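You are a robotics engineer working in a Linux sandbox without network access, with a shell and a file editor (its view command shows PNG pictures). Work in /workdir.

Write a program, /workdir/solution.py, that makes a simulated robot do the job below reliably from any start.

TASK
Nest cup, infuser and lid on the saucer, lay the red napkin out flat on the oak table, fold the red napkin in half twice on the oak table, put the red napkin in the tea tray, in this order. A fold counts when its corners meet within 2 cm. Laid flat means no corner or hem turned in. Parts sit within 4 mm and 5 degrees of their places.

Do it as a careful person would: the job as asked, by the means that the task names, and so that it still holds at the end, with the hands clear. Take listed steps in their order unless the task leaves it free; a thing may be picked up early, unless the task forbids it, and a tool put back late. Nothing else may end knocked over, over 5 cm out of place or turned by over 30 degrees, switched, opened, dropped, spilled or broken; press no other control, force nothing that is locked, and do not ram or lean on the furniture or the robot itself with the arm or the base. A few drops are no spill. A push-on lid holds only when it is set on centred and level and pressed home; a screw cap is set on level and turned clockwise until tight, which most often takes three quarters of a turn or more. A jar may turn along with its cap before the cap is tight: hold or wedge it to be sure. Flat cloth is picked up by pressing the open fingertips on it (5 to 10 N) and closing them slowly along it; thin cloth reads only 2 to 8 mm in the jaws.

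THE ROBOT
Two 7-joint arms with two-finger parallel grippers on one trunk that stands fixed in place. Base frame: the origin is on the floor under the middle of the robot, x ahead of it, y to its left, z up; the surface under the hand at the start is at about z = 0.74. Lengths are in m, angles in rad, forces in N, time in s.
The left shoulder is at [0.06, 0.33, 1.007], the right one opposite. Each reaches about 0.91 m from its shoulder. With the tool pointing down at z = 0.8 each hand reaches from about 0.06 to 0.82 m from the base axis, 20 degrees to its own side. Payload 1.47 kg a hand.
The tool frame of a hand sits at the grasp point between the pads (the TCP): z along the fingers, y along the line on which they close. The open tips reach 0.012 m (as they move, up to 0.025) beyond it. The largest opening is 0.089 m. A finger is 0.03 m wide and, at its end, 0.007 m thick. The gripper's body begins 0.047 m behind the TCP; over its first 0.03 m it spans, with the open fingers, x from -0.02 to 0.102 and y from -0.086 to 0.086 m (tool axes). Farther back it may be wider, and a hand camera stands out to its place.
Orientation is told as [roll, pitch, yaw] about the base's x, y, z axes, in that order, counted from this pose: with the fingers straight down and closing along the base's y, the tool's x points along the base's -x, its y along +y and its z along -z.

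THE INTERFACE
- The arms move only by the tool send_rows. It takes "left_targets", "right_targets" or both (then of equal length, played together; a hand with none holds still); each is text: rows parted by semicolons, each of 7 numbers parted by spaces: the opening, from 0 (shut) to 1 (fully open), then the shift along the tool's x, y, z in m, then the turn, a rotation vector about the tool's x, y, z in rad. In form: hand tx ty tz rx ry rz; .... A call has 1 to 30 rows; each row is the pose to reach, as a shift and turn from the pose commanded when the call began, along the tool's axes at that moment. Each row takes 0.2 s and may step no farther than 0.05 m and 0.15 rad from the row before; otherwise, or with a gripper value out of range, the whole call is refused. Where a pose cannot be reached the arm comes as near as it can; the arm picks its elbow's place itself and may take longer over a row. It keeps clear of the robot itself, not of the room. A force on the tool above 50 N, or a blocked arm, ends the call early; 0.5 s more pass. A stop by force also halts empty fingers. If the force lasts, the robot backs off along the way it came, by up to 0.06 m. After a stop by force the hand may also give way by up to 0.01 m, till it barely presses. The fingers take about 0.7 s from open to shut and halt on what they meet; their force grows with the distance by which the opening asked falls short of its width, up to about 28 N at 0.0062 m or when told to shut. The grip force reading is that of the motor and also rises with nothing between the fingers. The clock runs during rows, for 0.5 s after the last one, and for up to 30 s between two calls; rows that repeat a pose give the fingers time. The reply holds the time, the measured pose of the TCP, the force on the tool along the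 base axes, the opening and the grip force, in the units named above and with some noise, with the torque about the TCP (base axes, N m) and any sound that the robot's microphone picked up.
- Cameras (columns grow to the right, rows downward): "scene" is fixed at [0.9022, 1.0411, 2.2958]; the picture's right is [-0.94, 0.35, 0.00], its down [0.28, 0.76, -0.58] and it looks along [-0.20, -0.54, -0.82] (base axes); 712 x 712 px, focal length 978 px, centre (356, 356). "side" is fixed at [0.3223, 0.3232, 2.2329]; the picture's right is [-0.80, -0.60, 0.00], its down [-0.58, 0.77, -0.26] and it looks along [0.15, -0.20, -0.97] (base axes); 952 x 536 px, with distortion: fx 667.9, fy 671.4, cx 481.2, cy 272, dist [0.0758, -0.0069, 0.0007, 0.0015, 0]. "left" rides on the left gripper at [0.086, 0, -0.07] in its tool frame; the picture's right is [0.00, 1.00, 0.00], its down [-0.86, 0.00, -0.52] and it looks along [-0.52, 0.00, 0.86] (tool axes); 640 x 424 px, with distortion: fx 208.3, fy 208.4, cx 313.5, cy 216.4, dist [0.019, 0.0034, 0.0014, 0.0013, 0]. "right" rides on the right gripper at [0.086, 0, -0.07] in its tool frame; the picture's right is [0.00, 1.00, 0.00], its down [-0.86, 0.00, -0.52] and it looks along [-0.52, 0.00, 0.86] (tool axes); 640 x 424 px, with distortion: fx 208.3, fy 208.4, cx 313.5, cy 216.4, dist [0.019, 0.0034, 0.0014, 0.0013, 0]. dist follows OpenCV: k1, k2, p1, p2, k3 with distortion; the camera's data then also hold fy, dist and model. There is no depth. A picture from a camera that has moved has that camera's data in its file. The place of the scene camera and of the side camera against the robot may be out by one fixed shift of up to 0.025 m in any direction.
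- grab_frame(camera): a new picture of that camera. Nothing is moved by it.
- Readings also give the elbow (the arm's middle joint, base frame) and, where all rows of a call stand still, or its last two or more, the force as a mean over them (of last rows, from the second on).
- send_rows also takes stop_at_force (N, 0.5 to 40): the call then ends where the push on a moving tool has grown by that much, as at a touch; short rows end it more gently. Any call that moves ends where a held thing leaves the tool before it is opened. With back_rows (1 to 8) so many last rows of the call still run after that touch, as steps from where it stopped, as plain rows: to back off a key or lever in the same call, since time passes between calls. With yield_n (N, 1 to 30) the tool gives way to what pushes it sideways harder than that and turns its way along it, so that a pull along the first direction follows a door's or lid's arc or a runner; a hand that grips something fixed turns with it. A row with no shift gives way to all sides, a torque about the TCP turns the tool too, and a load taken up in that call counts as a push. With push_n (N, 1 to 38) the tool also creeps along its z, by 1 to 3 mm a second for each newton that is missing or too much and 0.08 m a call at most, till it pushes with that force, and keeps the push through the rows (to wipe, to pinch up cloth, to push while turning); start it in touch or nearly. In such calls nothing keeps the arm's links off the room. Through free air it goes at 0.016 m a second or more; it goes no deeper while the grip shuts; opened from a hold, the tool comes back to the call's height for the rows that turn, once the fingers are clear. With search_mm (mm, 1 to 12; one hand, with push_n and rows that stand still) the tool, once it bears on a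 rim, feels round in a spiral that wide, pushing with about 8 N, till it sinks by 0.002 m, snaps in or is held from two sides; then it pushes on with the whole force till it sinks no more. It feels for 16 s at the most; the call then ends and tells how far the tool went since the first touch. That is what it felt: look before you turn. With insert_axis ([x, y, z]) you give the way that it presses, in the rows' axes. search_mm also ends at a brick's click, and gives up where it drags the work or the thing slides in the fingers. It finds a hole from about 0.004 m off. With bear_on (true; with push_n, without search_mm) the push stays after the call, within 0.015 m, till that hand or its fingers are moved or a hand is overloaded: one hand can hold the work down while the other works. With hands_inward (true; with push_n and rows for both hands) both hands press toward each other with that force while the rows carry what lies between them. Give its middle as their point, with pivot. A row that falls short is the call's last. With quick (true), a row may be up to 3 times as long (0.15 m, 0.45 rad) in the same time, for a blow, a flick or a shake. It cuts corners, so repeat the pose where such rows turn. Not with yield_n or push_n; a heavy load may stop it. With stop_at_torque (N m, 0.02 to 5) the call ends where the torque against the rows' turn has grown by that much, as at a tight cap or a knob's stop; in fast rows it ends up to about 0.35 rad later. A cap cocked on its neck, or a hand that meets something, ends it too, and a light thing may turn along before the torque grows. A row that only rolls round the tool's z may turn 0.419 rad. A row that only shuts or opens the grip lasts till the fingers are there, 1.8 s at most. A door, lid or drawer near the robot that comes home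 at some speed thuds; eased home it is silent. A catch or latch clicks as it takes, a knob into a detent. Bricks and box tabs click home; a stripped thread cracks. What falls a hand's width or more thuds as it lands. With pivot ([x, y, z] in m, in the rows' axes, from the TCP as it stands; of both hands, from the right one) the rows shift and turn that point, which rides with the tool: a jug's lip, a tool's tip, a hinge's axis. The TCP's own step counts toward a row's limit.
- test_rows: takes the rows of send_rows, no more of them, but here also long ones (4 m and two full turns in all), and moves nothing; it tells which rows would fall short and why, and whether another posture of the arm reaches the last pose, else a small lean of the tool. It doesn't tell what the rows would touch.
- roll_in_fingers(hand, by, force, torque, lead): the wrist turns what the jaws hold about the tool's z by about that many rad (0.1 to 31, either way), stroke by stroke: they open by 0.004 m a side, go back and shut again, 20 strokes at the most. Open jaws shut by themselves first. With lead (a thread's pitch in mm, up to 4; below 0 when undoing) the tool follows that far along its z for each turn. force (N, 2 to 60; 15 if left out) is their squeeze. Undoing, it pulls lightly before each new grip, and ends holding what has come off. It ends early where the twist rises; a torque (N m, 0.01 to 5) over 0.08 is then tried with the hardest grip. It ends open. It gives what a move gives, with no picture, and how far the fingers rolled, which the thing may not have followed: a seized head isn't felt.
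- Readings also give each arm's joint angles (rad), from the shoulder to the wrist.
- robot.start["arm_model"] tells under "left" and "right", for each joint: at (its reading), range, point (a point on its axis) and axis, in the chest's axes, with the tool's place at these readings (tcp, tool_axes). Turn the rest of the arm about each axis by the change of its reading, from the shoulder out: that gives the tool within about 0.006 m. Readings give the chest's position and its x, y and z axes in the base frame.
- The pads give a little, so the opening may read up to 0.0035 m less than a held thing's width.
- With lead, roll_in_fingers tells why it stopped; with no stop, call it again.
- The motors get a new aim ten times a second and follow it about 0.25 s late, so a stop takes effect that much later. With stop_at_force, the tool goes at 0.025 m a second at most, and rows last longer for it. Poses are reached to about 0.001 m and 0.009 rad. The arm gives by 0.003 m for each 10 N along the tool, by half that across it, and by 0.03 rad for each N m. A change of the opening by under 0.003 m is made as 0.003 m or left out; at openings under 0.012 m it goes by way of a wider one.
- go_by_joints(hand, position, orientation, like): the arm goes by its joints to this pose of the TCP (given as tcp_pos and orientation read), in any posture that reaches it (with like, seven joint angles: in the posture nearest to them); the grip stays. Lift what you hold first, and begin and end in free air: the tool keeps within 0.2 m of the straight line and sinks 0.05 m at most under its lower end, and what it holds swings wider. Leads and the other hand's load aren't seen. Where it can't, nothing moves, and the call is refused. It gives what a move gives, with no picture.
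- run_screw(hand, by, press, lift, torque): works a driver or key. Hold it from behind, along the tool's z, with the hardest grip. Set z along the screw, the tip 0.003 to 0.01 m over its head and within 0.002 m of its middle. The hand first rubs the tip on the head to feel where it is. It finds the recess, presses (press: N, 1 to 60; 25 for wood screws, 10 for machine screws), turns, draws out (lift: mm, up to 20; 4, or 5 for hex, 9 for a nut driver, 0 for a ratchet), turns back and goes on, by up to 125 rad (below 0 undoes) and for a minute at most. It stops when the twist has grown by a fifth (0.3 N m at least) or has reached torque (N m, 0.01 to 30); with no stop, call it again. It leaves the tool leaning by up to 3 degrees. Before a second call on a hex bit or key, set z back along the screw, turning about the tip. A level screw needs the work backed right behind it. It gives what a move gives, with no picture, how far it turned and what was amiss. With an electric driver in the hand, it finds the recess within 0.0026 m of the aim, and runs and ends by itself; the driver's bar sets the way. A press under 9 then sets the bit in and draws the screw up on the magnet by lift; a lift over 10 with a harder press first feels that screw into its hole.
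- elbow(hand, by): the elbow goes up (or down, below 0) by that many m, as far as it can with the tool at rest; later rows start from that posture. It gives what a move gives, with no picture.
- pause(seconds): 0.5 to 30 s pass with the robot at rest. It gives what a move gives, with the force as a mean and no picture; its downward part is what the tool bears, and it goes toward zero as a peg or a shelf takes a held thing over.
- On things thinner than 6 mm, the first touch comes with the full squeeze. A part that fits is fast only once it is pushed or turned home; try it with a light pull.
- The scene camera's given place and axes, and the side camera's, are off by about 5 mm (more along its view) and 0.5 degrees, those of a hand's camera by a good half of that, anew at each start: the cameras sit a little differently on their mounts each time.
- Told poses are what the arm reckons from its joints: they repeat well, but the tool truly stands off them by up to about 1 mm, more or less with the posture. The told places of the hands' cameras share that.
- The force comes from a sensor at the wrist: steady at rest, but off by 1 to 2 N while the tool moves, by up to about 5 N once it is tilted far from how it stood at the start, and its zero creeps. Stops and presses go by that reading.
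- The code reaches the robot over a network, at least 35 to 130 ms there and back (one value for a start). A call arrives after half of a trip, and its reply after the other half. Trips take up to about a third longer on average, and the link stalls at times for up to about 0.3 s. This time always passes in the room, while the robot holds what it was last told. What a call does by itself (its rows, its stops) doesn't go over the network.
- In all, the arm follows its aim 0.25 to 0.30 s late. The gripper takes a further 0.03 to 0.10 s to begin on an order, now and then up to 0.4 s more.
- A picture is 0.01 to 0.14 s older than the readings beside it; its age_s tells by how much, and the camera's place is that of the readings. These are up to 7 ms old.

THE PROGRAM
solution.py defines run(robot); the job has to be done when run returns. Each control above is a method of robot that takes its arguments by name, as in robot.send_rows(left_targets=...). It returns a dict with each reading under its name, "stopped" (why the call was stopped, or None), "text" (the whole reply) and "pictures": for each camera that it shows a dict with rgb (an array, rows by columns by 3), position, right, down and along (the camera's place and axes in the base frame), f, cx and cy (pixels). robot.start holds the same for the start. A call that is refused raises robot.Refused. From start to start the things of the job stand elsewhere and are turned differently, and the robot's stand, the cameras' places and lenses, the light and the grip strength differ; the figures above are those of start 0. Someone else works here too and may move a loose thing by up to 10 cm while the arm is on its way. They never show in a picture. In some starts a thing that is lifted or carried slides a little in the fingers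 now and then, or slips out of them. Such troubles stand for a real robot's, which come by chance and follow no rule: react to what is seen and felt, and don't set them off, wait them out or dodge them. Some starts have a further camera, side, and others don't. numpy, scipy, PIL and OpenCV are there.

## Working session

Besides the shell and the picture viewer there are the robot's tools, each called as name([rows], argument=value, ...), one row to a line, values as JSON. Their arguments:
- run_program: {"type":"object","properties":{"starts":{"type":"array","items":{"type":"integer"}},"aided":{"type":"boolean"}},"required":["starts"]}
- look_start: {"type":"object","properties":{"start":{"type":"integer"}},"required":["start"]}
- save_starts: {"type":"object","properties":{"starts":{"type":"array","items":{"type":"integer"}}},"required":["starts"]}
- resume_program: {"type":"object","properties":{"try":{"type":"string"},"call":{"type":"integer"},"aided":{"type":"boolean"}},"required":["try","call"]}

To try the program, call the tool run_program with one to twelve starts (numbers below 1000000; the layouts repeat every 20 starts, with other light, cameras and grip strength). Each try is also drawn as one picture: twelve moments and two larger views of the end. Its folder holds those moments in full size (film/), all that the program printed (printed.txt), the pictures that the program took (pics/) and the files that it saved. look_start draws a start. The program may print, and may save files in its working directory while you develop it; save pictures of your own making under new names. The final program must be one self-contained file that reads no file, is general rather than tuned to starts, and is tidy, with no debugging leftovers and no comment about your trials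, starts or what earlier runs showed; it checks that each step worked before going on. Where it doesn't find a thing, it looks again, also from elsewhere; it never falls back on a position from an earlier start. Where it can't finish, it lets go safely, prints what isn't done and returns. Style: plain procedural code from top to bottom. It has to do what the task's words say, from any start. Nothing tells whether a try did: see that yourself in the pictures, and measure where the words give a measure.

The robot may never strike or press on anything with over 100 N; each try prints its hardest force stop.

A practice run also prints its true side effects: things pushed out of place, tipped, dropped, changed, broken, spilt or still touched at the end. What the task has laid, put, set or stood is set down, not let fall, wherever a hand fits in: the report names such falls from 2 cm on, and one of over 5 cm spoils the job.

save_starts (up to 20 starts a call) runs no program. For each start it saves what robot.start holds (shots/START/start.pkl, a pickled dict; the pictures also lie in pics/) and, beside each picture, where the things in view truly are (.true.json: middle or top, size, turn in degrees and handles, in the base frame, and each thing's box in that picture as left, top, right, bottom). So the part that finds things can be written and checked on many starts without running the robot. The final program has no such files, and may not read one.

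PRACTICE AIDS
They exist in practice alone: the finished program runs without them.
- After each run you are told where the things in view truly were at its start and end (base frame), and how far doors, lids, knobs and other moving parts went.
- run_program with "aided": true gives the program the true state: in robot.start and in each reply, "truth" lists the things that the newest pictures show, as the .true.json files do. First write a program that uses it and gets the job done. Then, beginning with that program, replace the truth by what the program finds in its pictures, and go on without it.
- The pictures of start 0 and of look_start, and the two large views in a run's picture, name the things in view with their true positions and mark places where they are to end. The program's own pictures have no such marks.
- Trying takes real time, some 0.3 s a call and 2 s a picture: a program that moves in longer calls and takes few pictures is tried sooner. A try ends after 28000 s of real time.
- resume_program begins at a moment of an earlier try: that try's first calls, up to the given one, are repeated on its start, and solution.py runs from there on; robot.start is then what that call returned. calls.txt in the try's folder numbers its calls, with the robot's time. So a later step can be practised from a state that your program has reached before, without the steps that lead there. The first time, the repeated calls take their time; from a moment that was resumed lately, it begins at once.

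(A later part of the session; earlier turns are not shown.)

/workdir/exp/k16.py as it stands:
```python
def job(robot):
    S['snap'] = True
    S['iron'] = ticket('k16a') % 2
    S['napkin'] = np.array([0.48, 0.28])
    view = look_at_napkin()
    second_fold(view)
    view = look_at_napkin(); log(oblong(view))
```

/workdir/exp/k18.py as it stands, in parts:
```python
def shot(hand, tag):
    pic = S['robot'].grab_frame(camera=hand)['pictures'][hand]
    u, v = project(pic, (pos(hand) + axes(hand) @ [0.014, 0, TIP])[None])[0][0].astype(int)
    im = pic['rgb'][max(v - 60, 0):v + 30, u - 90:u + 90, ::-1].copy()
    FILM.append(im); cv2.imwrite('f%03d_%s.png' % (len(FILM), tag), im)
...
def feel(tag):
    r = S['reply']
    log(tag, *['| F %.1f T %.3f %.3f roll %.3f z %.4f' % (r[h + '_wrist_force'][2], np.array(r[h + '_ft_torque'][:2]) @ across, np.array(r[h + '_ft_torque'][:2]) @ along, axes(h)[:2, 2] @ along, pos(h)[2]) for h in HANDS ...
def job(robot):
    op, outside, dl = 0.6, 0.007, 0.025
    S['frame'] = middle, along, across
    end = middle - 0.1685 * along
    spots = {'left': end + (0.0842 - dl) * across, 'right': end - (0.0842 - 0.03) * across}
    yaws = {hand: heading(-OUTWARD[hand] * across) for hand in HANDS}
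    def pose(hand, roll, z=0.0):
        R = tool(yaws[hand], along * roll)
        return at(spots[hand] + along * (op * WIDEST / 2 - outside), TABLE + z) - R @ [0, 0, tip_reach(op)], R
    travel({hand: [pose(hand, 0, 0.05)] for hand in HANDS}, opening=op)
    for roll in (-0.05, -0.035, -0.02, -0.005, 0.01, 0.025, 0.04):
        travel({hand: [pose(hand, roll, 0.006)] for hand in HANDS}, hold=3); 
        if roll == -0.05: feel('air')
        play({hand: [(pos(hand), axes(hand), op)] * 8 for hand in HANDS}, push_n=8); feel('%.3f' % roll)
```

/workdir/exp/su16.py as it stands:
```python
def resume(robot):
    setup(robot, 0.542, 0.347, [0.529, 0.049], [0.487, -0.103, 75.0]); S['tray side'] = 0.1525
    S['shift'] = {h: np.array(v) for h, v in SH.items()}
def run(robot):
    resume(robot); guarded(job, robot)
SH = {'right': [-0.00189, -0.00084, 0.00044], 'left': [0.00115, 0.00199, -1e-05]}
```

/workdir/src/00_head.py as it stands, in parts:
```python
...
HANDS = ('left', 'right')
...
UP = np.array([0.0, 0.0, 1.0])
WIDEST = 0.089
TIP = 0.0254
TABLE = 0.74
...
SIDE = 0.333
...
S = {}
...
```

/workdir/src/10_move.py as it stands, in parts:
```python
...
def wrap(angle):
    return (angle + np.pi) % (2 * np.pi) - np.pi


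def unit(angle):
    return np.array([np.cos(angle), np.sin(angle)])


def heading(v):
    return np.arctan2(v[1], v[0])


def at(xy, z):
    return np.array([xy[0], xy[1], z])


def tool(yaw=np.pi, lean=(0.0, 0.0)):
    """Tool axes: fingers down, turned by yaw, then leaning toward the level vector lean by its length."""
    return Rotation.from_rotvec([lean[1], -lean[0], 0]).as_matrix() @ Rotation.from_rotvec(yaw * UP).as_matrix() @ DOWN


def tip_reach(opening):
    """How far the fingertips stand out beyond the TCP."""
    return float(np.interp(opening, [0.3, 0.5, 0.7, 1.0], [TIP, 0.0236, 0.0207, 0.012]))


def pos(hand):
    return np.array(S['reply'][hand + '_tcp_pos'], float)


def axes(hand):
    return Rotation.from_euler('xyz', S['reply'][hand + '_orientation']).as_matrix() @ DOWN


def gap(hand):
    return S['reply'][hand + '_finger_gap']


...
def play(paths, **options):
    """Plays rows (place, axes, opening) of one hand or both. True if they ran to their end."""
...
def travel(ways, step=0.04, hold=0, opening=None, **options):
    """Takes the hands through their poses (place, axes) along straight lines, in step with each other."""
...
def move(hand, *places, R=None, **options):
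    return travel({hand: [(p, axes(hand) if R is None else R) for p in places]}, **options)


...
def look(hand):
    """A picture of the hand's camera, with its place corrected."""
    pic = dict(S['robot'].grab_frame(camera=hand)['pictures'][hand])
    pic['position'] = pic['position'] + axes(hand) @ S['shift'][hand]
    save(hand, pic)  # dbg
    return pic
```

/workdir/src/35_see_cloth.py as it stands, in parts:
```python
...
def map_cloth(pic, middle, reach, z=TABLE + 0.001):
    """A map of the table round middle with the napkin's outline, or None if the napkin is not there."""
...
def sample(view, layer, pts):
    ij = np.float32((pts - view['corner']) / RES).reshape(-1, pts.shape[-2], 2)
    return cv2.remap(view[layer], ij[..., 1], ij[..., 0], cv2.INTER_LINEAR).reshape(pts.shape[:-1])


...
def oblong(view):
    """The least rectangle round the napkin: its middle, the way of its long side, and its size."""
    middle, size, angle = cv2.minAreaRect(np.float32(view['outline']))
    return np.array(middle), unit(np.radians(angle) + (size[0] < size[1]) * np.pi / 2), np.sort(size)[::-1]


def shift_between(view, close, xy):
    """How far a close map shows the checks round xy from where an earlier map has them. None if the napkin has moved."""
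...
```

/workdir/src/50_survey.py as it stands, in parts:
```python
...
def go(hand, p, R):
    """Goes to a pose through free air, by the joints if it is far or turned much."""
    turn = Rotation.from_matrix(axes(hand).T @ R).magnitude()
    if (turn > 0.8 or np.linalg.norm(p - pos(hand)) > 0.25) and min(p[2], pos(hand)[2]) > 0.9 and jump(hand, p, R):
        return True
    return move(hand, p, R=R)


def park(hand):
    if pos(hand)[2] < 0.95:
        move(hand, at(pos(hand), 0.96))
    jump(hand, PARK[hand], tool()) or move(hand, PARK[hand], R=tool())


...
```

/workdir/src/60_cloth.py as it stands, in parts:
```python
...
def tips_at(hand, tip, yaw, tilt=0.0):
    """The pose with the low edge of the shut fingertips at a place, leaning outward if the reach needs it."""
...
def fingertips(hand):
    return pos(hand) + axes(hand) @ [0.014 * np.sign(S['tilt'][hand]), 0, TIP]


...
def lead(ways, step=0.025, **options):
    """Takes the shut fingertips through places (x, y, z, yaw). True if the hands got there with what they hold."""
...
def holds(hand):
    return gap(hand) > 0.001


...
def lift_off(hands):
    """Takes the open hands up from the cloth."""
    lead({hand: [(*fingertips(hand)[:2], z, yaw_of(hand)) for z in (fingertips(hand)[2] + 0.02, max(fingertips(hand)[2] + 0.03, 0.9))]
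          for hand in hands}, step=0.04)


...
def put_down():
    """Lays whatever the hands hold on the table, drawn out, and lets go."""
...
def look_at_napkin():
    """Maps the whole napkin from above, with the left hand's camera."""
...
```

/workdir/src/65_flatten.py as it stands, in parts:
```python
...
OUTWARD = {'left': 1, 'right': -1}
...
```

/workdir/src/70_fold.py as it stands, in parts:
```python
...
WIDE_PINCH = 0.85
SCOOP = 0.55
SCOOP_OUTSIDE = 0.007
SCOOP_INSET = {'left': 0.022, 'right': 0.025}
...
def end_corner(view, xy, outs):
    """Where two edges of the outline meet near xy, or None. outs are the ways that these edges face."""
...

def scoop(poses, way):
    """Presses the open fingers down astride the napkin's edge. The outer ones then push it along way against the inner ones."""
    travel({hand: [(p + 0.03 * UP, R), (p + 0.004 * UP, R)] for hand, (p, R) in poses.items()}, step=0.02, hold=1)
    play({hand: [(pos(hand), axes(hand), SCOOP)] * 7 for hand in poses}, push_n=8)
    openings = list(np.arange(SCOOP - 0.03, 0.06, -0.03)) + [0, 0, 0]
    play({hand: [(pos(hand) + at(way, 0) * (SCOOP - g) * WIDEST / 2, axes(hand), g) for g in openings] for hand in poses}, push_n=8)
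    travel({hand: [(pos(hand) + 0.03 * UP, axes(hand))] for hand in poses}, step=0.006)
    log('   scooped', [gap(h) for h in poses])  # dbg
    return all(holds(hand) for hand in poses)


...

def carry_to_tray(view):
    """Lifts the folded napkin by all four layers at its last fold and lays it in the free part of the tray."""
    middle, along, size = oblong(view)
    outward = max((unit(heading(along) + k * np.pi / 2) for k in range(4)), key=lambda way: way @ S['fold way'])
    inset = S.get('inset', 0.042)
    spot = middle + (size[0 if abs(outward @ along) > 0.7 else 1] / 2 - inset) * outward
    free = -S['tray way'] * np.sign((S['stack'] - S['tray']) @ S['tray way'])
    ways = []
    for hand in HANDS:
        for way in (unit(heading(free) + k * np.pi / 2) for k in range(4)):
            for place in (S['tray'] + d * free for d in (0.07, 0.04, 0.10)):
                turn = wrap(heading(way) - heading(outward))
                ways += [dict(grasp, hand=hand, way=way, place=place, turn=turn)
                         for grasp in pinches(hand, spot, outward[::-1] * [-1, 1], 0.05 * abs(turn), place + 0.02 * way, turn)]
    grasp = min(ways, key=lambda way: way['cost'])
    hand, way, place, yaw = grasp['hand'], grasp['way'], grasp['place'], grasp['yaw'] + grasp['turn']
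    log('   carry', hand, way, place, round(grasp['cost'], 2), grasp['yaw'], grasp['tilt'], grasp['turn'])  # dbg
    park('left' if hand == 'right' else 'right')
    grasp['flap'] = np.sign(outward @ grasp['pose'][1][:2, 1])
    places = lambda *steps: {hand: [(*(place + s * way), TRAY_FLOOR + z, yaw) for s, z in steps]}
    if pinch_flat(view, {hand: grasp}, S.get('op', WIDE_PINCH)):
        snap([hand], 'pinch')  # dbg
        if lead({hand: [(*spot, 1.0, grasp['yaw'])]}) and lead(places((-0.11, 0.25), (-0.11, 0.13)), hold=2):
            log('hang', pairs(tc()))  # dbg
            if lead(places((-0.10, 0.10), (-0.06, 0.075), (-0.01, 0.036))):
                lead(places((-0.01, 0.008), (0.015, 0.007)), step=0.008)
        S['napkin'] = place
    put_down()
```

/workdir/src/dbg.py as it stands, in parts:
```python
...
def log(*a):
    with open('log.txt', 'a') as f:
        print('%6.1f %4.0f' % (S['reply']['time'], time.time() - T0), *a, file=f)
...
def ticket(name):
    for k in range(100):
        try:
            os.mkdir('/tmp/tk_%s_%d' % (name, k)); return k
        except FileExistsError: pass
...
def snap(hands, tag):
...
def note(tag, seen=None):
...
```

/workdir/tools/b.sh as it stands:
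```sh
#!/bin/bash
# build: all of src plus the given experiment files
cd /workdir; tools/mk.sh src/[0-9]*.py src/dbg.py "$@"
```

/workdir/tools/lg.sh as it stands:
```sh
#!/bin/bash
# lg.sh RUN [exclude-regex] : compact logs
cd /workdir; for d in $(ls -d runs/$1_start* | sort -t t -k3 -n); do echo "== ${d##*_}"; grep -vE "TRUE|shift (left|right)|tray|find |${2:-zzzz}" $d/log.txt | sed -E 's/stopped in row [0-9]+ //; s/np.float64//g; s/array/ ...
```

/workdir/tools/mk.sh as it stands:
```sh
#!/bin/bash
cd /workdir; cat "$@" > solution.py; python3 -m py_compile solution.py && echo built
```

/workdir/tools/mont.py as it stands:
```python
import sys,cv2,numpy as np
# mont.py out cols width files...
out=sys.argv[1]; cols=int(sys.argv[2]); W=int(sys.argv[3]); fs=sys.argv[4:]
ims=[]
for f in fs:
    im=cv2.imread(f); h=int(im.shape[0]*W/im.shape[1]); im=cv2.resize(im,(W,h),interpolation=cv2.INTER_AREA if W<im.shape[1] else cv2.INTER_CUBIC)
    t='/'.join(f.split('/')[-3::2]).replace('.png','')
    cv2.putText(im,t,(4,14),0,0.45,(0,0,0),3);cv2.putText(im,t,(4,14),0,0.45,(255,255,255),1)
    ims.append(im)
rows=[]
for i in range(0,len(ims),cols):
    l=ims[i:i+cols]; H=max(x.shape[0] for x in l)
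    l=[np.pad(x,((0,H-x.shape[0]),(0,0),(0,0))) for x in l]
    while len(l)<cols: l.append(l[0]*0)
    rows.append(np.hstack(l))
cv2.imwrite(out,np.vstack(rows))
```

View /workdir/view/m.png

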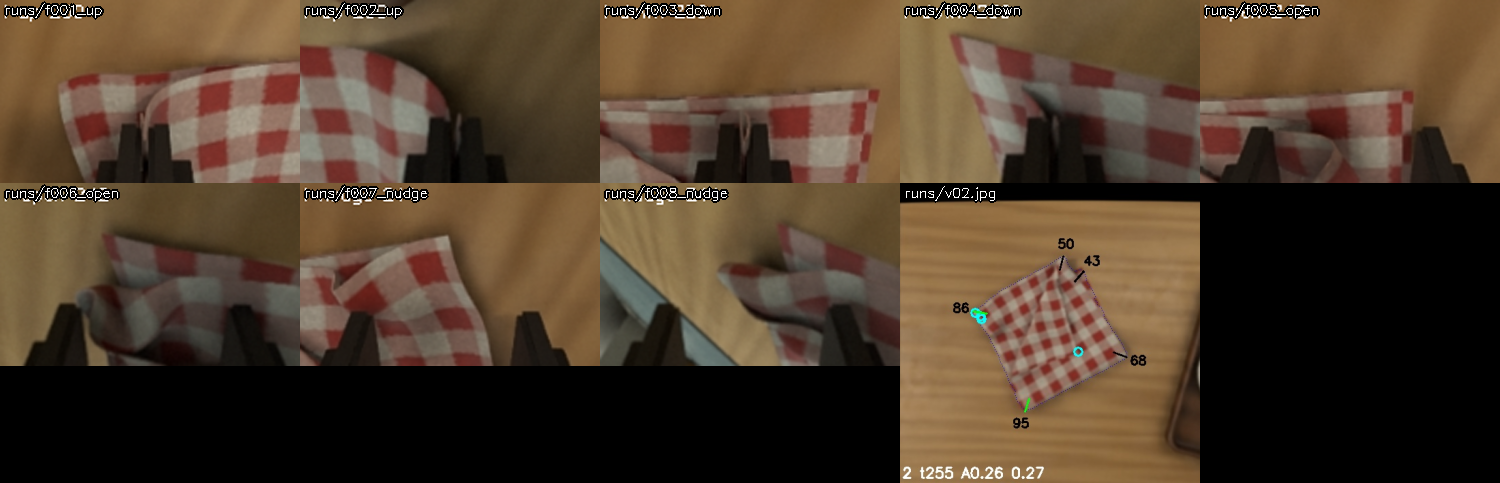

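```bash
cd /workdir; python - <<'EOF'
s=open('exp/k18.py').read()
s=s[:s.index('def job')]+'''def job(robot):
    op, outside, dl, roll, mode, push = T = TRIALS[ticket(NAME)]; log('TRIAL', T)
    S['frame'] = middle, along, across
    end = middle - 0.1685 * along
    spots = {'left': end + (0.0842 - dl) * across, 'right': end - (0.0842 - 0.025) * across}
    yaws = {hand: heading(-OUTWARD[hand] * across) for hand in HANDS}
    def pose(hand, roll, z=0.0):
        R = tool(yaws[hand], along * roll)
        return at(spots[hand] + along * (op * WIDEST / 2 - outside), TABLE + z) - R @ [0, 0, tip_reach(op)], R
    travel({hand: [pose(hand, 0, 0.05)] for hand in HANDS}, opening=op); note('start')
    travel({hand: [pose(hand, roll, 0.004)] for hand in HANDS}, hold=1)
    play({hand: [(pos(hand), axes(hand), op)] * 7 for hand in HANDS}, push_n=push); feel('press'); shot('left', 'press')
    reach = lambda g: np.interp(g, [0.1, 0.2, 0.3, 0.4, 0.5, 0.6, 0.7], [0.0034, 0.0034, 0.003, 0.0023, 0.0014, 0, -0.0016])
    if mode == 0:
        S['reply'] = robot.pause(seconds=0.5); feel('pause')
    for g0, g1 in ((op, 0.35), (0.35, 0.15), (0.15, 0)):
        gs = np.linspace(g0, g1, 8)[1:]
        play({hand: [(pos(hand) + at(along, 0) * (g0 - g) * WIDEST / 2 + (mode == 0) * (reach(g) - reach(g0)) * UP, axes(hand), g) for g in gs] for hand in HANDS}, **({'push_n': push} if mode else {}))
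        feel('%.2f' % g1); shot('left', '%.1f' % g1)
    travel({hand: [(pos(hand) + 0.03 * UP, axes(hand))] for hand in HANDS}, step=0.006)
    note('pinch'); shot('left', 'up')
NAME = 'k20b'
TRIALS = [(0.6, 0.007, 0.022, 0.025, 0, 8), (0.6, 0.007, 0.022, 0.025, 1, 8)]
'''
open('exp/k20.py','w').write(s)
EOF
tools/b.sh exp/su16.py exp/k20.py
```

```text
built
```

resume_program(try="075_start16", call=133, aided=true)

```text
start 16: the program ran to its end; ended at 237 s after 15 calls; force stops 0; side effects: napkin is still touched; picture: runs/108_start16/film.png
truly, at the start (base frame, m): green cup middle [0.439, -0.069, 0.783], turned 75.0 degrees; steel infuser middle [0.545, -0.098, 0.777], turned 75.0 degrees; green lid middle [0.466, -0.18, 0.761], turned 75.0 degrees; red napkin middle [0.625, 0.385, 0.756], its own corners [[0.659, 0.438, 0.74], [0.722, 0.393, 0.747], [0.698, 0.253, 0.741], [0.494, 0.433, 0.741]], 34% lying open; oak table top [0.624, -0.085, 0.74], turned 90.0 degrees; tea tray top [0.487, -0.103, 0.746], turned -105.0 degrees; tea tray middle [0.487, -0.103, 0.751], turned -105.0 degrees; saucer middle [0.529, 0.049, 0.752], turned 75.0 degrees
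truly, at the end (base frame, m): green cup middle [0.439, -0.069, 0.783], turned 75.0 degrees; steel infuser middle [0.545, -0.098, 0.777], turned 75.0 degrees; green lid middle [0.466, -0.18, 0.761], turned 75.0 degrees; red napkin middle [0.482, 0.284, 0.747], its own corners [[0.611, 0.415, 0.741], [0.339, 0.312, 0.768], [0.346, 0.292, 0.792], [0.606, 0.415, 0.741]], 45% lying open; oak table top [0.624, -0.085, 0.74], turned 90.0 degrees; tea tray top [0.487, -0.103, 0.746], turned -105.0 degrees; saucer middle [0.529, 0.049, 0.752], turned 75.0 degrees; tea tray middle [0.487, -0.103, 0.751], turned -105.0 degrees
```

resume_program(try="075_start16", call=133, aided=true)

```text
start 16: the program ran to its end; ended at 237 s after 14 calls; force stops 0; side effects: napkin is still touched; picture: runs/109_start16/film.png
truly, at the start (base frame, m): green cup middle [0.439, -0.069, 0.783], turned 75.0 degrees; steel infuser middle [0.545, -0.098, 0.777], turned 75.0 degrees; green lid middle [0.466, -0.18, 0.761], turned 75.0 degrees; red napkin middle [0.625, 0.385, 0.756], its own corners [[0.659, 0.438, 0.74], [0.722, 0.393, 0.747], [0.698, 0.253, 0.741], [0.494, 0.433, 0.741]], 34% lying open; oak table top [0.624, -0.085, 0.74], turned 90.0 degrees; tea tray top [0.487, -0.103, 0.746], turned -105.0 degrees; tea tray middle [0.487, -0.103, 0.751], turned -105.0 degrees; saucer middle [0.529, 0.049, 0.752], turned 75.0 degrees
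truly, at the end (base frame, m): green cup middle [0.439, -0.069, 0.783], turned 75.0 degrees; steel infuser middle [0.545, -0.098, 0.777], turned 75.0 degrees; green lid middle [0.466, -0.18, 0.761], turned 75.0 degrees; red napkin middle [0.485, 0.284, 0.746], its own corners [[0.612, 0.415, 0.741], [0.338, 0.31, 0.768], [0.34, 0.302, 0.795], [0.608, 0.415, 0.741]], 45% lying open; oak table top [0.624, -0.085, 0.74], turned 90.0 degrees; tea tray top [0.487, -0.103, 0.746], turned -105.0 degrees; saucer middle [0.529, 0.049, 0.752], turned 75.0 degrees; tea tray middle [0.487, -0.103, 0.751], turned -105.0 degrees
```

```bash
cd /workdir; for r in 108 109; do tools/lg.sh $r zzz 250; done; python tools/mont.py view/m.png 5 300 runs/10[89]_start16/f0*.png
```

```text
== start16
 220.3 0 TRIAL 0.6, 0.007, 0.022, 0.025, 0, 8
 221.8 2 RES start a [-167 -168 167 170] s [82 75 84 83] z [ 1 10 1 1] max 339 tip [-149 63] 0.0528 0.0536
 225.2 9 press | F 8.5 T -0.003 0.095 roll 0.023 z 0.7630 | F 8.4 T 0.083 -0.140 roll 0.023 z 0.7625
 226.4 13 pause | F 8.5 T 0.020 0.061 roll 0.023 z 0.7630 | F 8.4 T 0.068 -0.156 roll 0.023 z 0.7625
 228.4 19 0.35 | F 6.5 T -0.056 -0.021 roll 0.027 z 0.7657 | F 7.8 T -0.029 -0.096 roll 0.023 z 0.7653
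 230.6 25 0.15 | F 8.3 T -0.080 -0.072 roll 0.023 z 0.7666 | F 5.6 T -0.090 -0.044 roll 0.030 z 0.7653
 234.1 37 0.00 | F 15.7 T -0.033 0.031 roll 0.026 z 0.7664 | F 5.6 T -0.037 -0.045 roll 0.030 z 0.7656
 236.8 51 RES pinch a [-122 -123 164 169] s [81 59 85 83] z [28 52 1 1] max 297 tip [-122 61] 0.0029 0.0031
== start16
 220.3 0 TRIAL 0.6, 0.007, 0.022, 0.025, 1, 8
 222.6 3 RES start a [-167 -168 167 170] s [82 75 84 83] z [ 1 10 1 1] max 339 tip [-148 62] 0.0528 0.0536
 226.8 16 press | F 7.9 T 0.060 0.011 roll 0.025 z 0.7631 | F 6.9 T 0.077 -0.153 roll 0.025 z 0.7627
 229.5 27 0.35 | F 9.1 T -0.062 -0.034 roll 0.028 z 0.7657 | F 7.9 T 0.012 -0.091 roll 0.030 z 0.7652
 232.3 41 0.15 | F 8.1 T -0.046 -0.049 roll 0.023 z 0.7666 | F 7.9 T -0.077 -0.081 roll 0.035 z 0.7653
 234.8 53 0.00 | F 7.2 T -0.012 -0.026 roll 0.023 z 0.7662 | F 8.5 T -0.048 -0.071 roll 0.030 z 0.7657
 236.8 68 RES pinch a [-124 -125 166 169] s [80 71 84 83] z [28 55 1 1] max 299 tip [-124 62] 0.0031 0.0036
```

View /workdir/view/m.png

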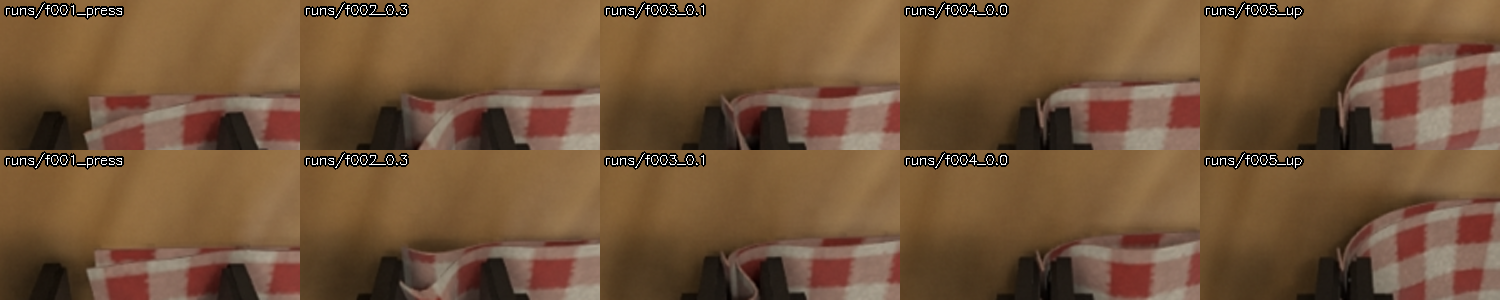

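```bash
cd /workdir; python - <<'EOF'
s=open('src/70_fold.py').read()
s=s.replace("""    openings = list(np.arange(SCOOP - 0.03, 0.06, -0.03)) + [0, 0, 0]
    play({hand: [(pos(hand) + at(way, 0) * (SCOOP - g) * WIDEST / 2, axes(hand), g) for g in openings] for hand in poses}, push_n=8)
""","""    for start, end in ((SCOOP, 0.35), (0.35, 0.15), (0.15, 0.0)):
        play({hand: [(pos(hand) + at(way, 0) * (start - g) * WIDEST / 2, axes(hand), g) for g in np.linspace(start, end, 8)[1:]]
              for hand in poses}, push_n=8)
""").replace("SCOOP = 0.55","SCOOP = 0.62")
open('src/70_fold.py','w').write(s)
EOF
tools/b.sh exp/su16.py exp/k16.py
```

```text
built
```

resume_program(try="073_start16", call=123, aided=true)

```text
start 16: the program ran to its end; ended at 256 s after 43 calls; force stops 0; side effects: none; picture: runs/110_start16/film.png
truly, at the start (base frame, m): green cup middle [0.439, -0.069, 0.783], turned 75.0 degrees; steel infuser middle [0.545, -0.098, 0.777], turned 75.0 degrees; green lid middle [0.466, -0.18, 0.761], turned 75.0 degrees; red napkin middle [0.625, 0.385, 0.756], its own corners [[0.659, 0.438, 0.74], [0.722, 0.393, 0.747], [0.698, 0.253, 0.741], [0.494, 0.433, 0.741]], 34% lying open; oak table top [0.624, -0.085, 0.74], turned 90.0 degrees; tea tray top [0.487, -0.103, 0.746], turned -105.0 degrees; tea tray middle [0.487, -0.103, 0.751], turned -105.0 degrees; saucer middle [0.529, 0.049, 0.752], turned 75.0 degrees
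truly, at the end (base frame, m): green cup middle [0.439, -0.069, 0.783], turned 75.0 degrees; steel infuser middle [0.545, -0.098, 0.777], turned 75.0 degrees; green lid middle [0.466, -0.18, 0.761], turned 75.0 degrees; red napkin middle [0.587, 0.322, 0.744], its own corners [[0.611, 0.424, 0.741], [0.608, 0.428, 0.753], [0.624, 0.434, 0.745], [0.607, 0.423, 0.741]], 27% lying open; oak table top [0.624, -0.085, 0.74], turned 90.0 degrees; tea tray top [0.487, -0.103, 0.746], turned -105.0 degrees; saucer middle [0.529, 0.049, 0.752], turned 75.0 degrees; tea tray middle [0.487, -0.103, 0.751], turned -105.0 degrees
```

```bash
cd /workdir; tools/lg.sh 110 shift 250; python tools/mont.py view/m.png 5 300 runs/110_start16/f0*.png runs/110_start16/v02.jpg
```

```text
== start16
 218.2 20 RES start a [-168 -169 166 169] s [79 73 82 81] z [ 1 10 1 1] max 339 [-169 79] [-162 -83]
 231.8 68 scooped [0.0029, 0.0039]
 231.8 69 RES pinch a [-121 -121 164 167] s [77 75 83 81] z [28 43 1 1] max 292 tip [-120 56] 0.0029 0.0039
 235.6 91 RES top a [ 39 38 163 167] s [76 73 83 81] z [104 118 1 1] max 175 [165 81] [166 -84]
 240.1 113 RES down a [113 113 168 173] s [82 79 81 79] z [ 9 24 2 1] max 64 tip [113 60] 0.0029 0.0036
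 242.5 124 RES open a [112 114 167 172] s [81 84 84 82] z [10 24 2 1] max 62 tip [140 62] 0.0551 0.0551
 244.8 135 RES nudge a [169 186 166 171] s [95 95 90 90] z [13 5 1 1] max 21 tip [170 61] 0.0551 0.0551
 247.4 139 RES end a [169 186 166 171] s [95 95 90 90] z [13 5 1 1] max 21 tip [170 61] 0.0551 0.0551
 255.9 146 [0.5927, 0.324 ], [0.8568, 0.5157], [0.1812, 0.1758]
```

View /workdir/view/m.png

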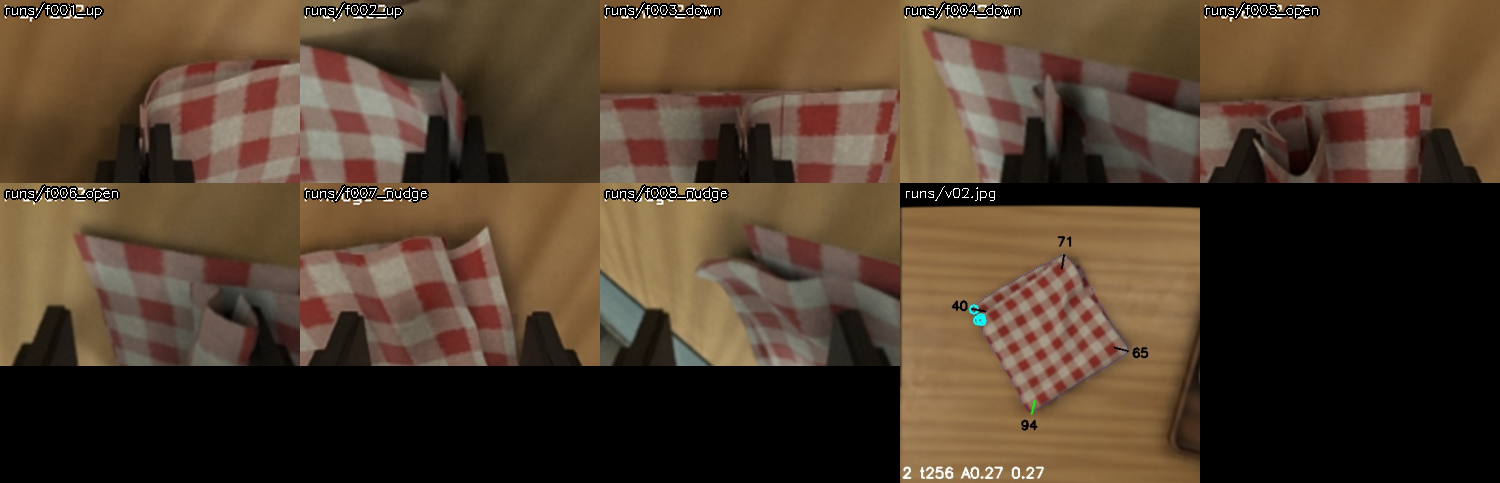

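```bash
cd /workdir; python - <<'EOF'
s=open('src/70_fold.py').read()
a=s.index('def scoop'); b=s.index('def carry_to_tray')
new='''def slide_finger(hands, way, start, end, **options):
    """Changes the opening so that one finger of each hand stays where it is and the other goes along way."""
    openings = np.linspace(start, end, round(abs(end - start) / 0.035) + 2)[1:]
    play({hand: [(pos(hand) + at(way, 0) * abs(g - start) * WIDEST / 2, axes(hand), g) for g in openings] for hand in hands}, **options)


def press(poses, opening, push):
    """Sets the fingertips down at their poses and pushes."""
    travel({hand: [(p + 0.03 * UP, R), (p + 0.004 * UP, R)] for hand, (p, R) in poses.items()}, step=0.02, hold=1, opening=opening)
    play({hand: [(pos(hand), axes(hand), opening)] * 7 for hand in poses}, push_n=push)


def scoop(poses, way):
    """Presses the open fingers down astride the napkin's edge. The outer ones then push it along way against the inner ones."""
    press(poses, SCOOP, 8)
    for start, end in ((SCOOP, 0.35), (0.35, 0.15), (0.15, 0.0)):
        slide_finger(poses, way, start, end, push_n=8)
    travel({hand: [(pos(hand) + 0.03 * UP, axes(hand))] for hand in poses}, step=0.006)
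    log('   scooped', [gap(h) for h in poses])  # dbg
    return all(holds(hand) for hand in poses)


def smooth(hand, xy, way, yaw):
    """One finger holds the layers down at xy while the other strokes them along way."""
    R = tool(yaw)
    p = at(xy, TABLE + 0.003) - R @ [0, 0, TIP]
    move(hand, p + 0.05 * UP, R=R, opening=0.15)
    press({hand: (p, R)}, 0.15, 5)
    slide_finger([hand], way, 0.15, 0.85, push_n=5)
    move(hand, pos(hand) + 0.06 * UP, step=0.015)


def second_fold(view):
    """Scoops up both layers at the strip's near end with both hands and turns them over onto its far end."""
    middle, along, size = oblong(view)
    along = along * np.sign(along[0])
    across = along[::-1] * [-1, 1]
    corner = lambda hand, end: middle + end * size[0] / 2 * along + OUTWARD[hand] * size[1] / 2 * across
    find = lambda hand, end, seen: end_corner(seen, corner(hand, end), [end * along, OUTWARD[hand] * across])
    yaws = {hand: heading(-OUTWARD[hand] * across) for hand in HANDS}
    turned = {hand: tool(yaws[hand], 0.025 * along) for hand in HANDS}
    depth = SCOOP * WIDEST - SCOOP_OUTSIDE
    spot = lambda hand, xy: xy - OUTWARD[hand] * SCOOP_INSET[hand] * across + (depth - SCOOP * WIDEST / 2) * along
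    S['tilt'] = {hand: 0.0 for hand in HANDS}
    S['frame'] = middle, along, across  # dbg
    for hand in HANDS:
        go(hand, at(spot(hand, corner(hand, -1)) + OUTWARD[hand] * 0.06 * across, 0.93), turned[hand])
    travel({hand: [(at(spot(hand, corner(hand, -1)), TABLE + 0.105), turned[hand])] for hand in HANDS}, opening=SCOOP)
    near = {}
    for hand in HANDS:
        close = map_cloth(look(hand), corner(hand, -1), 0.2)
        near[hand] = find(hand, -1, close)
        if near[hand] is None or shift_between(view, close, spot(hand, near[hand])) is None:
            return
    note('start', near)  # dbg
    caught = scoop({hand: (at(spot(hand, near[hand]), TABLE) - turned[hand] @ [0, 0, tip_reach(SCOOP)], turned[hand]) for hand in HANDS}, along)
    note('pinch'); snap(HANDS[:1], 'up')  # dbg
    close = map_cloth(look('left'), near['left'], 0.14)
    behind = near['left'] + np.array([(s, -t) for s in (0.012, 0.017, 0.022) for t in (0.018, 0.023, 0.028)]) @ [along, across]
    log('   behind', close and sample(close, 'mask', behind).mean(), close and sample(close, 'seen', behind).mean())  # dbg
    if not caught or close is None or sample(close, 'mask', behind).mean() > 0.3:
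        travel({hand: [(pos(hand) - 0.027 * UP, axes(hand))] for hand in HANDS}, step=0.01)
        slide_finger(HANDS, -along, 0.0, SCOOP + 0.1, push_n=5)
        note('back')  # dbg
        return lift_off(HANDS)
    starts = {hand: fingertips(hand)[:2] for hand in HANDS}
    radius = SIDE / 2 - depth
    arc = lambda angle: (radius + (radius - 0.004) * np.sin(angle), 0.012 + (radius - 0.02) * np.cos(angle))
    places = lambda steps: {hand: [(*(starts[hand] + s * along), TABLE + z, yaws[hand]) for s, z in steps] for hand in HANDS}
    if not lead(places([arc(-0.9), arc(-0.5), arc(0.0), arc(0.35)]), step=0.02):
        return put_down()
    far = {hand: find(hand, 1, map_cloth(look(hand), corner(hand, 1), 0.14)) for hand in HANDS}
    note('top', far)  # dbg
    far = {hand: corner(hand, 1) if far[hand] is None else far[hand] for hand in HANDS}
    turn = wrap(heading(far['left'] - far['right']) - heading(near['left'] - near['right']))
    along, across = unit(heading(along) + turn), unit(heading(across) + turn)
    goal = far['left'] - (SCOOP_INSET['left'] + 0.003) * across - (depth + 0.017) * along
    span = starts['right'] - starts['left']
    goals = {'left': goal, 'right': goal + np.linalg.norm(span) * unit(heading(span) + turn)}
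    places = lambda steps: {hand: [(*(goals[hand] + (s - 2 * radius) * along), TABLE + z, yaws[hand] + turn) for s, z in steps] for hand in HANDS}
    lead(places([arc(0.8), arc(1.1), arc(1.4)]), step=0.015)
    lead(places([(2 * radius, 0.008)]), step=0.008)
    note('down')  # dbg
    slide_finger(HANDS, along, 0.0, SCOOP)
    lead({hand: [(*(fingertips(hand)[:2] + 0.03 * along), TABLE + 0.025, yaws[hand] + turn)] for hand in HANDS}, step=0.008)
    note('nudge'); snap(HANDS[:1], 'nudge')  # dbg
    lift_off(HANDS)
    park('right')
    for inset in (0.025, 0.14):
        smooth('left', far['left'] - inset * across - 0.08 * along, along, yaws['left'] + turn)
        note('smooth'); snap(HANDS[:1], 'smooth')  # dbg
    lift_off(['left'])
    S['napkin'], S['fold way'] = far['left'] - SIDE / 4 * (along + across), -along


'''
s=s[:a]+new+s[b:]
open('src/70_fold.py','w').write(s)
EOF
tools/b.sh exp/su16.py exp/k16.py
```

```text
built
```

resume_program(try="073_start16", call=123, aided=true)

```text
start 16: the program ran to its end; ended at 283 s after 52 calls; force stops 0; side effects: none; picture: runs/111_start16/film.png
truly, at the start (base frame, m): green cup middle [0.439, -0.069, 0.783], turned 75.0 degrees; steel infuser middle [0.545, -0.098, 0.777], turned 75.0 degrees; green lid middle [0.466, -0.18, 0.761], turned 75.0 degrees; red napkin middle [0.625, 0.385, 0.756], its own corners [[0.659, 0.438, 0.74], [0.722, 0.393, 0.747], [0.698, 0.253, 0.741], [0.494, 0.433, 0.741]], 34% lying open; oak table top [0.624, -0.085, 0.74], turned 90.0 degrees; tea tray top [0.487, -0.103, 0.746], turned -105.0 degrees; tea tray middle [0.487, -0.103, 0.751], turned -105.0 degrees; saucer middle [0.529, 0.049, 0.752], turned 75.0 degrees
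truly, at the end (base frame, m): green cup middle [0.439, -0.069, 0.783], turned 75.0 degrees; steel infuser middle [0.545, -0.098, 0.777], turned 75.0 degrees; green lid middle [0.466, -0.18, 0.761], turned 75.0 degrees; red napkin middle [0.569, 0.316, 0.743], its own corners [[0.612, 0.422, 0.741], [0.592, 0.414, 0.751], [0.609, 0.422, 0.747], [0.607, 0.422, 0.742]], 27% lying open; oak table top [0.624, -0.085, 0.74], turned 90.0 degrees; tea tray top [0.487, -0.103, 0.746], turned -105.0 degrees; saucer middle [0.529, 0.049, 0.752], turned 75.0 degrees; tea tray middle [0.487, -0.103, 0.751], turned -105.0 degrees
```

```bash
cd /workdir; tools/lg.sh 111 shift 250; python tools/mont.py view/m.png 5 300 runs/111_start16/f0*.png runs/111_start16/v02.jpg
```

```text
== start16
 218.1 13 RES start a [-168 -169 166 169] s [79 72 82 81] z [ 1 10 1 1] max 339 [-169 78] [-161 -83]
 228.3 53 stop: left hand: the held thing left the tool; the commanded pose is now the measured one {'left': [0.3467, 0.2892, 0.7668], 'right': [0.3923, 0.1891, 0.7662]}
 230.1 60 scooped [0.0029, 0.0036]
 230.1 61 RES pinch a [-123 -124 160 165] s [78 78 83 81] z [32 45 1 1] max 293 tip [-123 54] 0.0029 0.0036
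 230.1 63 behind 0.0 1.0
 233.9 79 RES top a [ 34 34 159 164] s [77 78 84 81] z [104 117 1 1] max 174 [161 81] [164 -83]
 238.5 98 RES down a [100 100 158 164] s [81 83 84 83] z [14 28 1 1] max 69 tip [100 58] 0.0029 0.0036
 245.0 120 RES nudge a [127 156 157 163] s [83 87 88 87] z [20 15 2 1] max 41 tip [153 57] 0.0549 0.0551
 264.9 156 RES smooth a [146 166 163 169] s [85 87 88 86] z [11 8 2 1] max 25 tip [111 58] 0.0764 0.0551
 276.6 187 RES smooth a [149 168 166 171] s [87 89 89 88] z [11 7 2 1] max 24 tip [107 -58] 0.0751 0.0551
 282.6 193 [0.5693, 0.3149], [0.9053, 0.4248], [0.172 , 0.1717]
```

View /workdir/view/m.png

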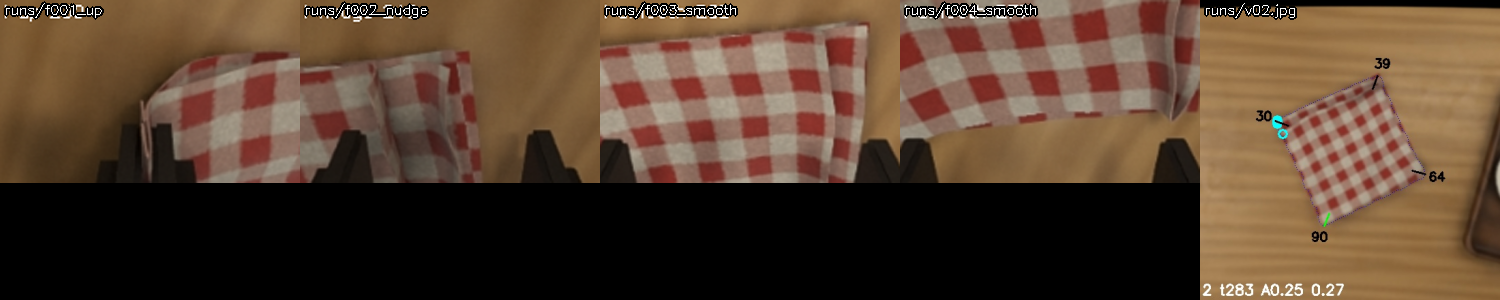

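```bash
cd /workdir; cat > exp/k16.py <<'EOF'
def job(robot):
    global SCOOP
    S['snap'] = True
    SCOOP = (0.845, 0.475)[ticket('k16c')]
    S['napkin'] = np.array([0.48, 0.28])
    view = look_at_napkin()
    second_fold(view)
    view = look_at_napkin(); log(oblong(view))
EOF
python - <<'EOF'
s=open('src/70_fold.py').read()
s=s.replace("""    for start, end in ((SCOOP, 0.35), (0.35, 0.15), (0.15, 0.0)):
""","""    for start, end in ((SCOOP, 0.6 * SCOOP), (0.6 * SCOOP, 0.15), (0.15, 0.0)):
""").replace("tool(yaws[hand], 0.025 * along)","tool(yaws[hand], 0.0014 / (SCOOP * WIDEST) * along)").replace("slide_finger(HANDS, along, 0.0, SCOOP)","slide_finger(HANDS, along, 0.0, 0.6)")
open('src/70_fold.py','w').write(s)
EOF
tools/b.sh exp/su16.py exp/k16.py
```

```text
built
```

resume_program(try="073_start16", call=123, aided=true)

```text
start 16: the program ran to its end; ended at 283 s after 52 calls; force stops 0; side effects: none; picture: runs/112_start16/film.png
truly, at the start (base frame, m): green cup middle [0.439, -0.069, 0.783], turned 75.0 degrees; steel infuser middle [0.545, -0.098, 0.777], turned 75.0 degrees; green lid middle [0.466, -0.18, 0.761], turned 75.0 degrees; red napkin middle [0.625, 0.385, 0.756], its own corners [[0.659, 0.438, 0.74], [0.722, 0.393, 0.747], [0.698, 0.253, 0.741], [0.494, 0.433, 0.741]], 34% lying open; oak table top [0.624, -0.085, 0.74], turned 90.0 degrees; tea tray top [0.487, -0.103, 0.746], turned -105.0 degrees; tea tray middle [0.487, -0.103, 0.751], turned -105.0 degrees; saucer middle [0.529, 0.049, 0.752], turned 75.0 degrees
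truly, at the end (base frame, m): green cup middle [0.439, -0.069, 0.783], turned 75.0 degrees; steel infuser middle [0.545, -0.098, 0.777], turned 75.0 degrees; green lid middle [0.466, -0.18, 0.761], turned 75.0 degrees; red napkin middle [0.584, 0.319, 0.744], its own corners [[0.624, 0.43, 0.741], [0.56, 0.383, 0.751], [0.58, 0.397, 0.761], [0.62, 0.429, 0.742]], 27% lying open; oak table top [0.624, -0.085, 0.74], turned 90.0 degrees; tea tray top [0.487, -0.103, 0.746], turned -105.0 degrees; saucer middle [0.529, 0.049, 0.752], turned 75.0 degrees; tea tray middle [0.487, -0.103, 0.751], turned -105.0 degrees
```

resume_program(try="073_start16", call=123, aided=true)

```text
start 16: the program ran to its end; ended at 245 s after 28 calls; force stops 0; side effects: none; picture: runs/113_start16/film.png
truly, at the start (base frame, m): green cup middle [0.439, -0.069, 0.783], turned 75.0 degrees; steel infuser middle [0.545, -0.098, 0.777], turned 75.0 degrees; green lid middle [0.466, -0.18, 0.761], turned 75.0 degrees; red napkin middle [0.625, 0.385, 0.756], its own corners [[0.659, 0.438, 0.74], [0.722, 0.393, 0.747], [0.698, 0.253, 0.741], [0.494, 0.433, 0.741]], 34% lying open; oak table top [0.624, -0.085, 0.74], turned 90.0 degrees; tea tray top [0.487, -0.103, 0.746], turned -105.0 degrees; tea tray middle [0.487, -0.103, 0.751], turned -105.0 degrees; saucer middle [0.529, 0.049, 0.752], turned 75.0 degrees
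truly, at the end (base frame, m): green cup middle [0.439, -0.069, 0.783], turned 75.0 degrees; steel infuser middle [0.545, -0.098, 0.777], turned 75.0 degrees; green lid middle [0.466, -0.18, 0.761], turned 75.0 degrees; red napkin middle [0.471, 0.284, 0.742], its own corners [[0.592, 0.424, 0.741], [0.283, 0.285, 0.741], [0.297, 0.295, 0.748], [0.588, 0.423, 0.741]], 50% lying open; oak table top [0.624, -0.085, 0.74], turned 90.0 degrees; tea tray top [0.487, -0.103, 0.746], turned -105.0 degrees; saucer middle [0.529, 0.049, 0.752], turned 75.0 degrees; tea tray middle [0.487, -0.103, 0.751], turned -105.0 degrees
```

```bash
cd /workdir; tools/lg.sh 112 shift 250; tools/lg.sh 113 shift 250; python tools/mont.py view/m.png 5 300 runs/112_start16/f0*.png runs/112_start16/v02.jpg runs/113_start16/f0*.png runs/113_start16/v02.jpg
```

```text
== start16
 218.2 11 RES start a [-168 -169 166 169] s [79 73 82 81] z [ 1 10 1 1] max 339 [-169 78] [-162 -83]
 231.7 54 scooped [0.0031, 0.0047]
 231.7 56 RES pinch a [-101 -101 162 166] s [71 74 84 83] z [28 35 1 1] max 270 tip [-100 56] 0.0031 0.0047
 231.7 58 behind 0.0 1.0
 235.2 76 RES top a [ 30 31 161 166] s [71 74 84 83] z [86 92 1 1] max 163 [163 82] [165 -83]
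 238.8 92 RES down a [ 81 80 161 165] s [76 79 85 84] z [15 21 1 1] max 87 tip [81 60] 0.0031 0.0052
 245.1 118 RES nudge a [ 83 79 161 165] s [78 76 86 86] z [ 5 10 1 1] max 86 tip [134 59] 0.0541 0.0528
 263.7 160 RES smooth a [ 84 106 163 167] s [79 79 86 85] z [ 5 17 1 1] max 83 tip [113 60] 0.0759 0.0528
 275.7 200 RES smooth a [109 132 181 185] s [69 75 91 91] z [11 21 2 1] max 80 tip [109 -57] 0.0741 0.0528
 282.5 206 [0.5867, 0.3203], [-0.4597, 0.8881], [0.1702, 0.1696]
== start16
 218.1 14 RES start a [-168 -169 166 169] s [79 73 82 81] z [ 1 10 1 1] max 339 [-169 79] [-162 -83]
 227.5 48 stop: left hand: the held thing left the tool; the commanded pose is now the measured one {'left': [0.3343, 0.2869, 0.7666], 'right': [0.3799, 0.1838, 0.7664]}
 229.3 58 scooped [0.0021, 0.0031]
 229.3 59 RES pinch a [-166 -136 164 167] s [65 74 83 81] z [ 1 47 1 1] max 334 tip [-135 56] 0.0021 0.0031
 229.3 61 behind 1.0 1.0
 235.0 84 RES back a [-185 -165 150 154] s [71 76 95 95] z [0 5 1 1] max 340 tip [-160 55] 0.0515 0.052
 244.3 96 [0.4698, 0.2825], [0.9187, 0.3949], [0.3394, 0.1696]
```

View /workdir/view/m.png

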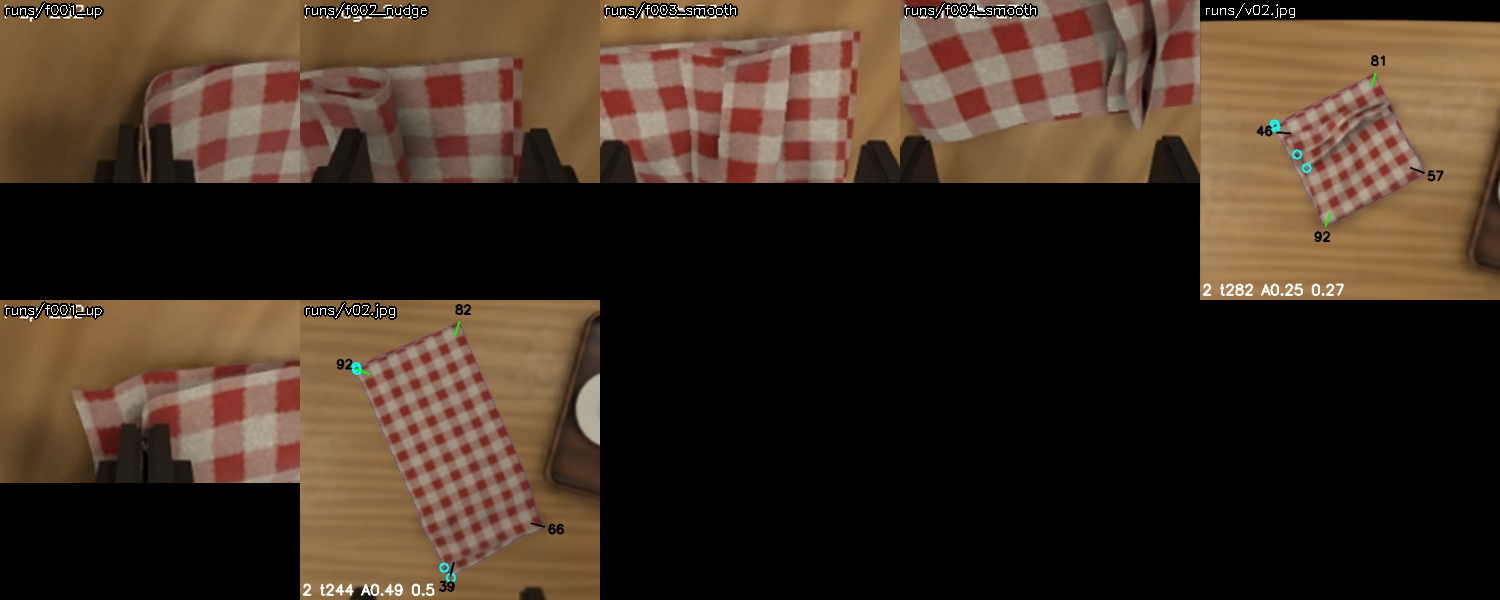

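```bash
cd /workdir; python - <<'EOF'
s=open('src/70_fold.py').read()
a=s.index('def smooth'); b=s.index('def second_fold')
s=s[:a]+'''def smooth(spots, way, yaws):
    """One finger of each hand holds the layers down at its spot while the other strokes them along way."""
    poses = {hand: tips_at(hand, at(xy, TABLE + 0.003), yaws[hand]) for hand, xy in spots.items()}
    travel({hand: [(p + 0.05 * UP, R)] for hand, (p, R) in poses.items()}, opening=0.1)
    press(poses, 0.1, 5)
    slide_finger(poses, way, 0.1, 0.9, push_n=5)
    travel({hand: [(pos(hand) + 0.06 * UP, axes(hand))] for hand in poses}, step=0.015)


'''+s[b:]
a=s.index("    lift_off(HANDS)\n    park('right')"); b=s.index("    S['napkin'], S['fold way']")
s=s[:a]+'''    travel({hand: [(pos(hand) + 0.04 * UP, axes(hand))] for hand in HANDS})
    for s in (-0.028, 0.01):
        smooth({hand: goals[hand] + s * along for hand in HANDS}, along, {hand: yaws[hand] + turn for hand in HANDS})
        note('smooth'); snap(HANDS, 'smooth')  # dbg
    lift_off(HANDS)
'''+s[b:]
s=s.replace("SCOOP = 0.62","SCOOP = 0.845").replace("(depth + 0.017)","(depth + 0.008)")
open('src/70_fold.py','w').write(s)
EOF
sed -i '/SCOOP/d' exp/k16.py; tools/b.sh exp/su16.py exp/k16.py
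```

```text
built
```

resume_program(try="073_start16", call=123, aided=true)

```text
start 16: the program ran to its end; ended at 251 s after 28 calls; force stops 0; side effects: none; picture: runs/114_start16/film.png
truly, at the start (base frame, m): green cup middle [0.439, -0.069, 0.783], turned 75.0 degrees; steel infuser middle [0.545, -0.098, 0.777], turned 75.0 degrees; green lid middle [0.466, -0.18, 0.761], turned 75.0 degrees; red napkin middle [0.625, 0.385, 0.756], its own corners [[0.659, 0.438, 0.74], [0.722, 0.393, 0.747], [0.698, 0.253, 0.741], [0.494, 0.433, 0.741]], 34% lying open; oak table top [0.624, -0.085, 0.74], turned 90.0 degrees; tea tray top [0.487, -0.103, 0.746], turned -105.0 degrees; tea tray middle [0.487, -0.103, 0.751], turned -105.0 degrees; saucer middle [0.529, 0.049, 0.752], turned 75.0 degrees
truly, at the end (base frame, m): green cup middle [0.439, -0.069, 0.783], turned 75.0 degrees; steel infuser middle [0.545, -0.098, 0.777], turned 75.0 degrees; green lid middle [0.466, -0.18, 0.761], turned 75.0 degrees; red napkin middle [0.486, 0.285, 0.743], its own corners [[0.611, 0.416, 0.741], [0.36, 0.305, 0.741], [0.331, 0.301, 0.745], [0.606, 0.416, 0.741]], 45% lying open; oak table top [0.624, -0.085, 0.74], turned 90.0 degrees; tea tray top [0.487, -0.103, 0.746], turned -105.0 degrees; saucer middle [0.529, 0.049, 0.752], turned 75.0 degrees; tea tray middle [0.487, -0.103, 0.751], turned -105.0 degrees
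```

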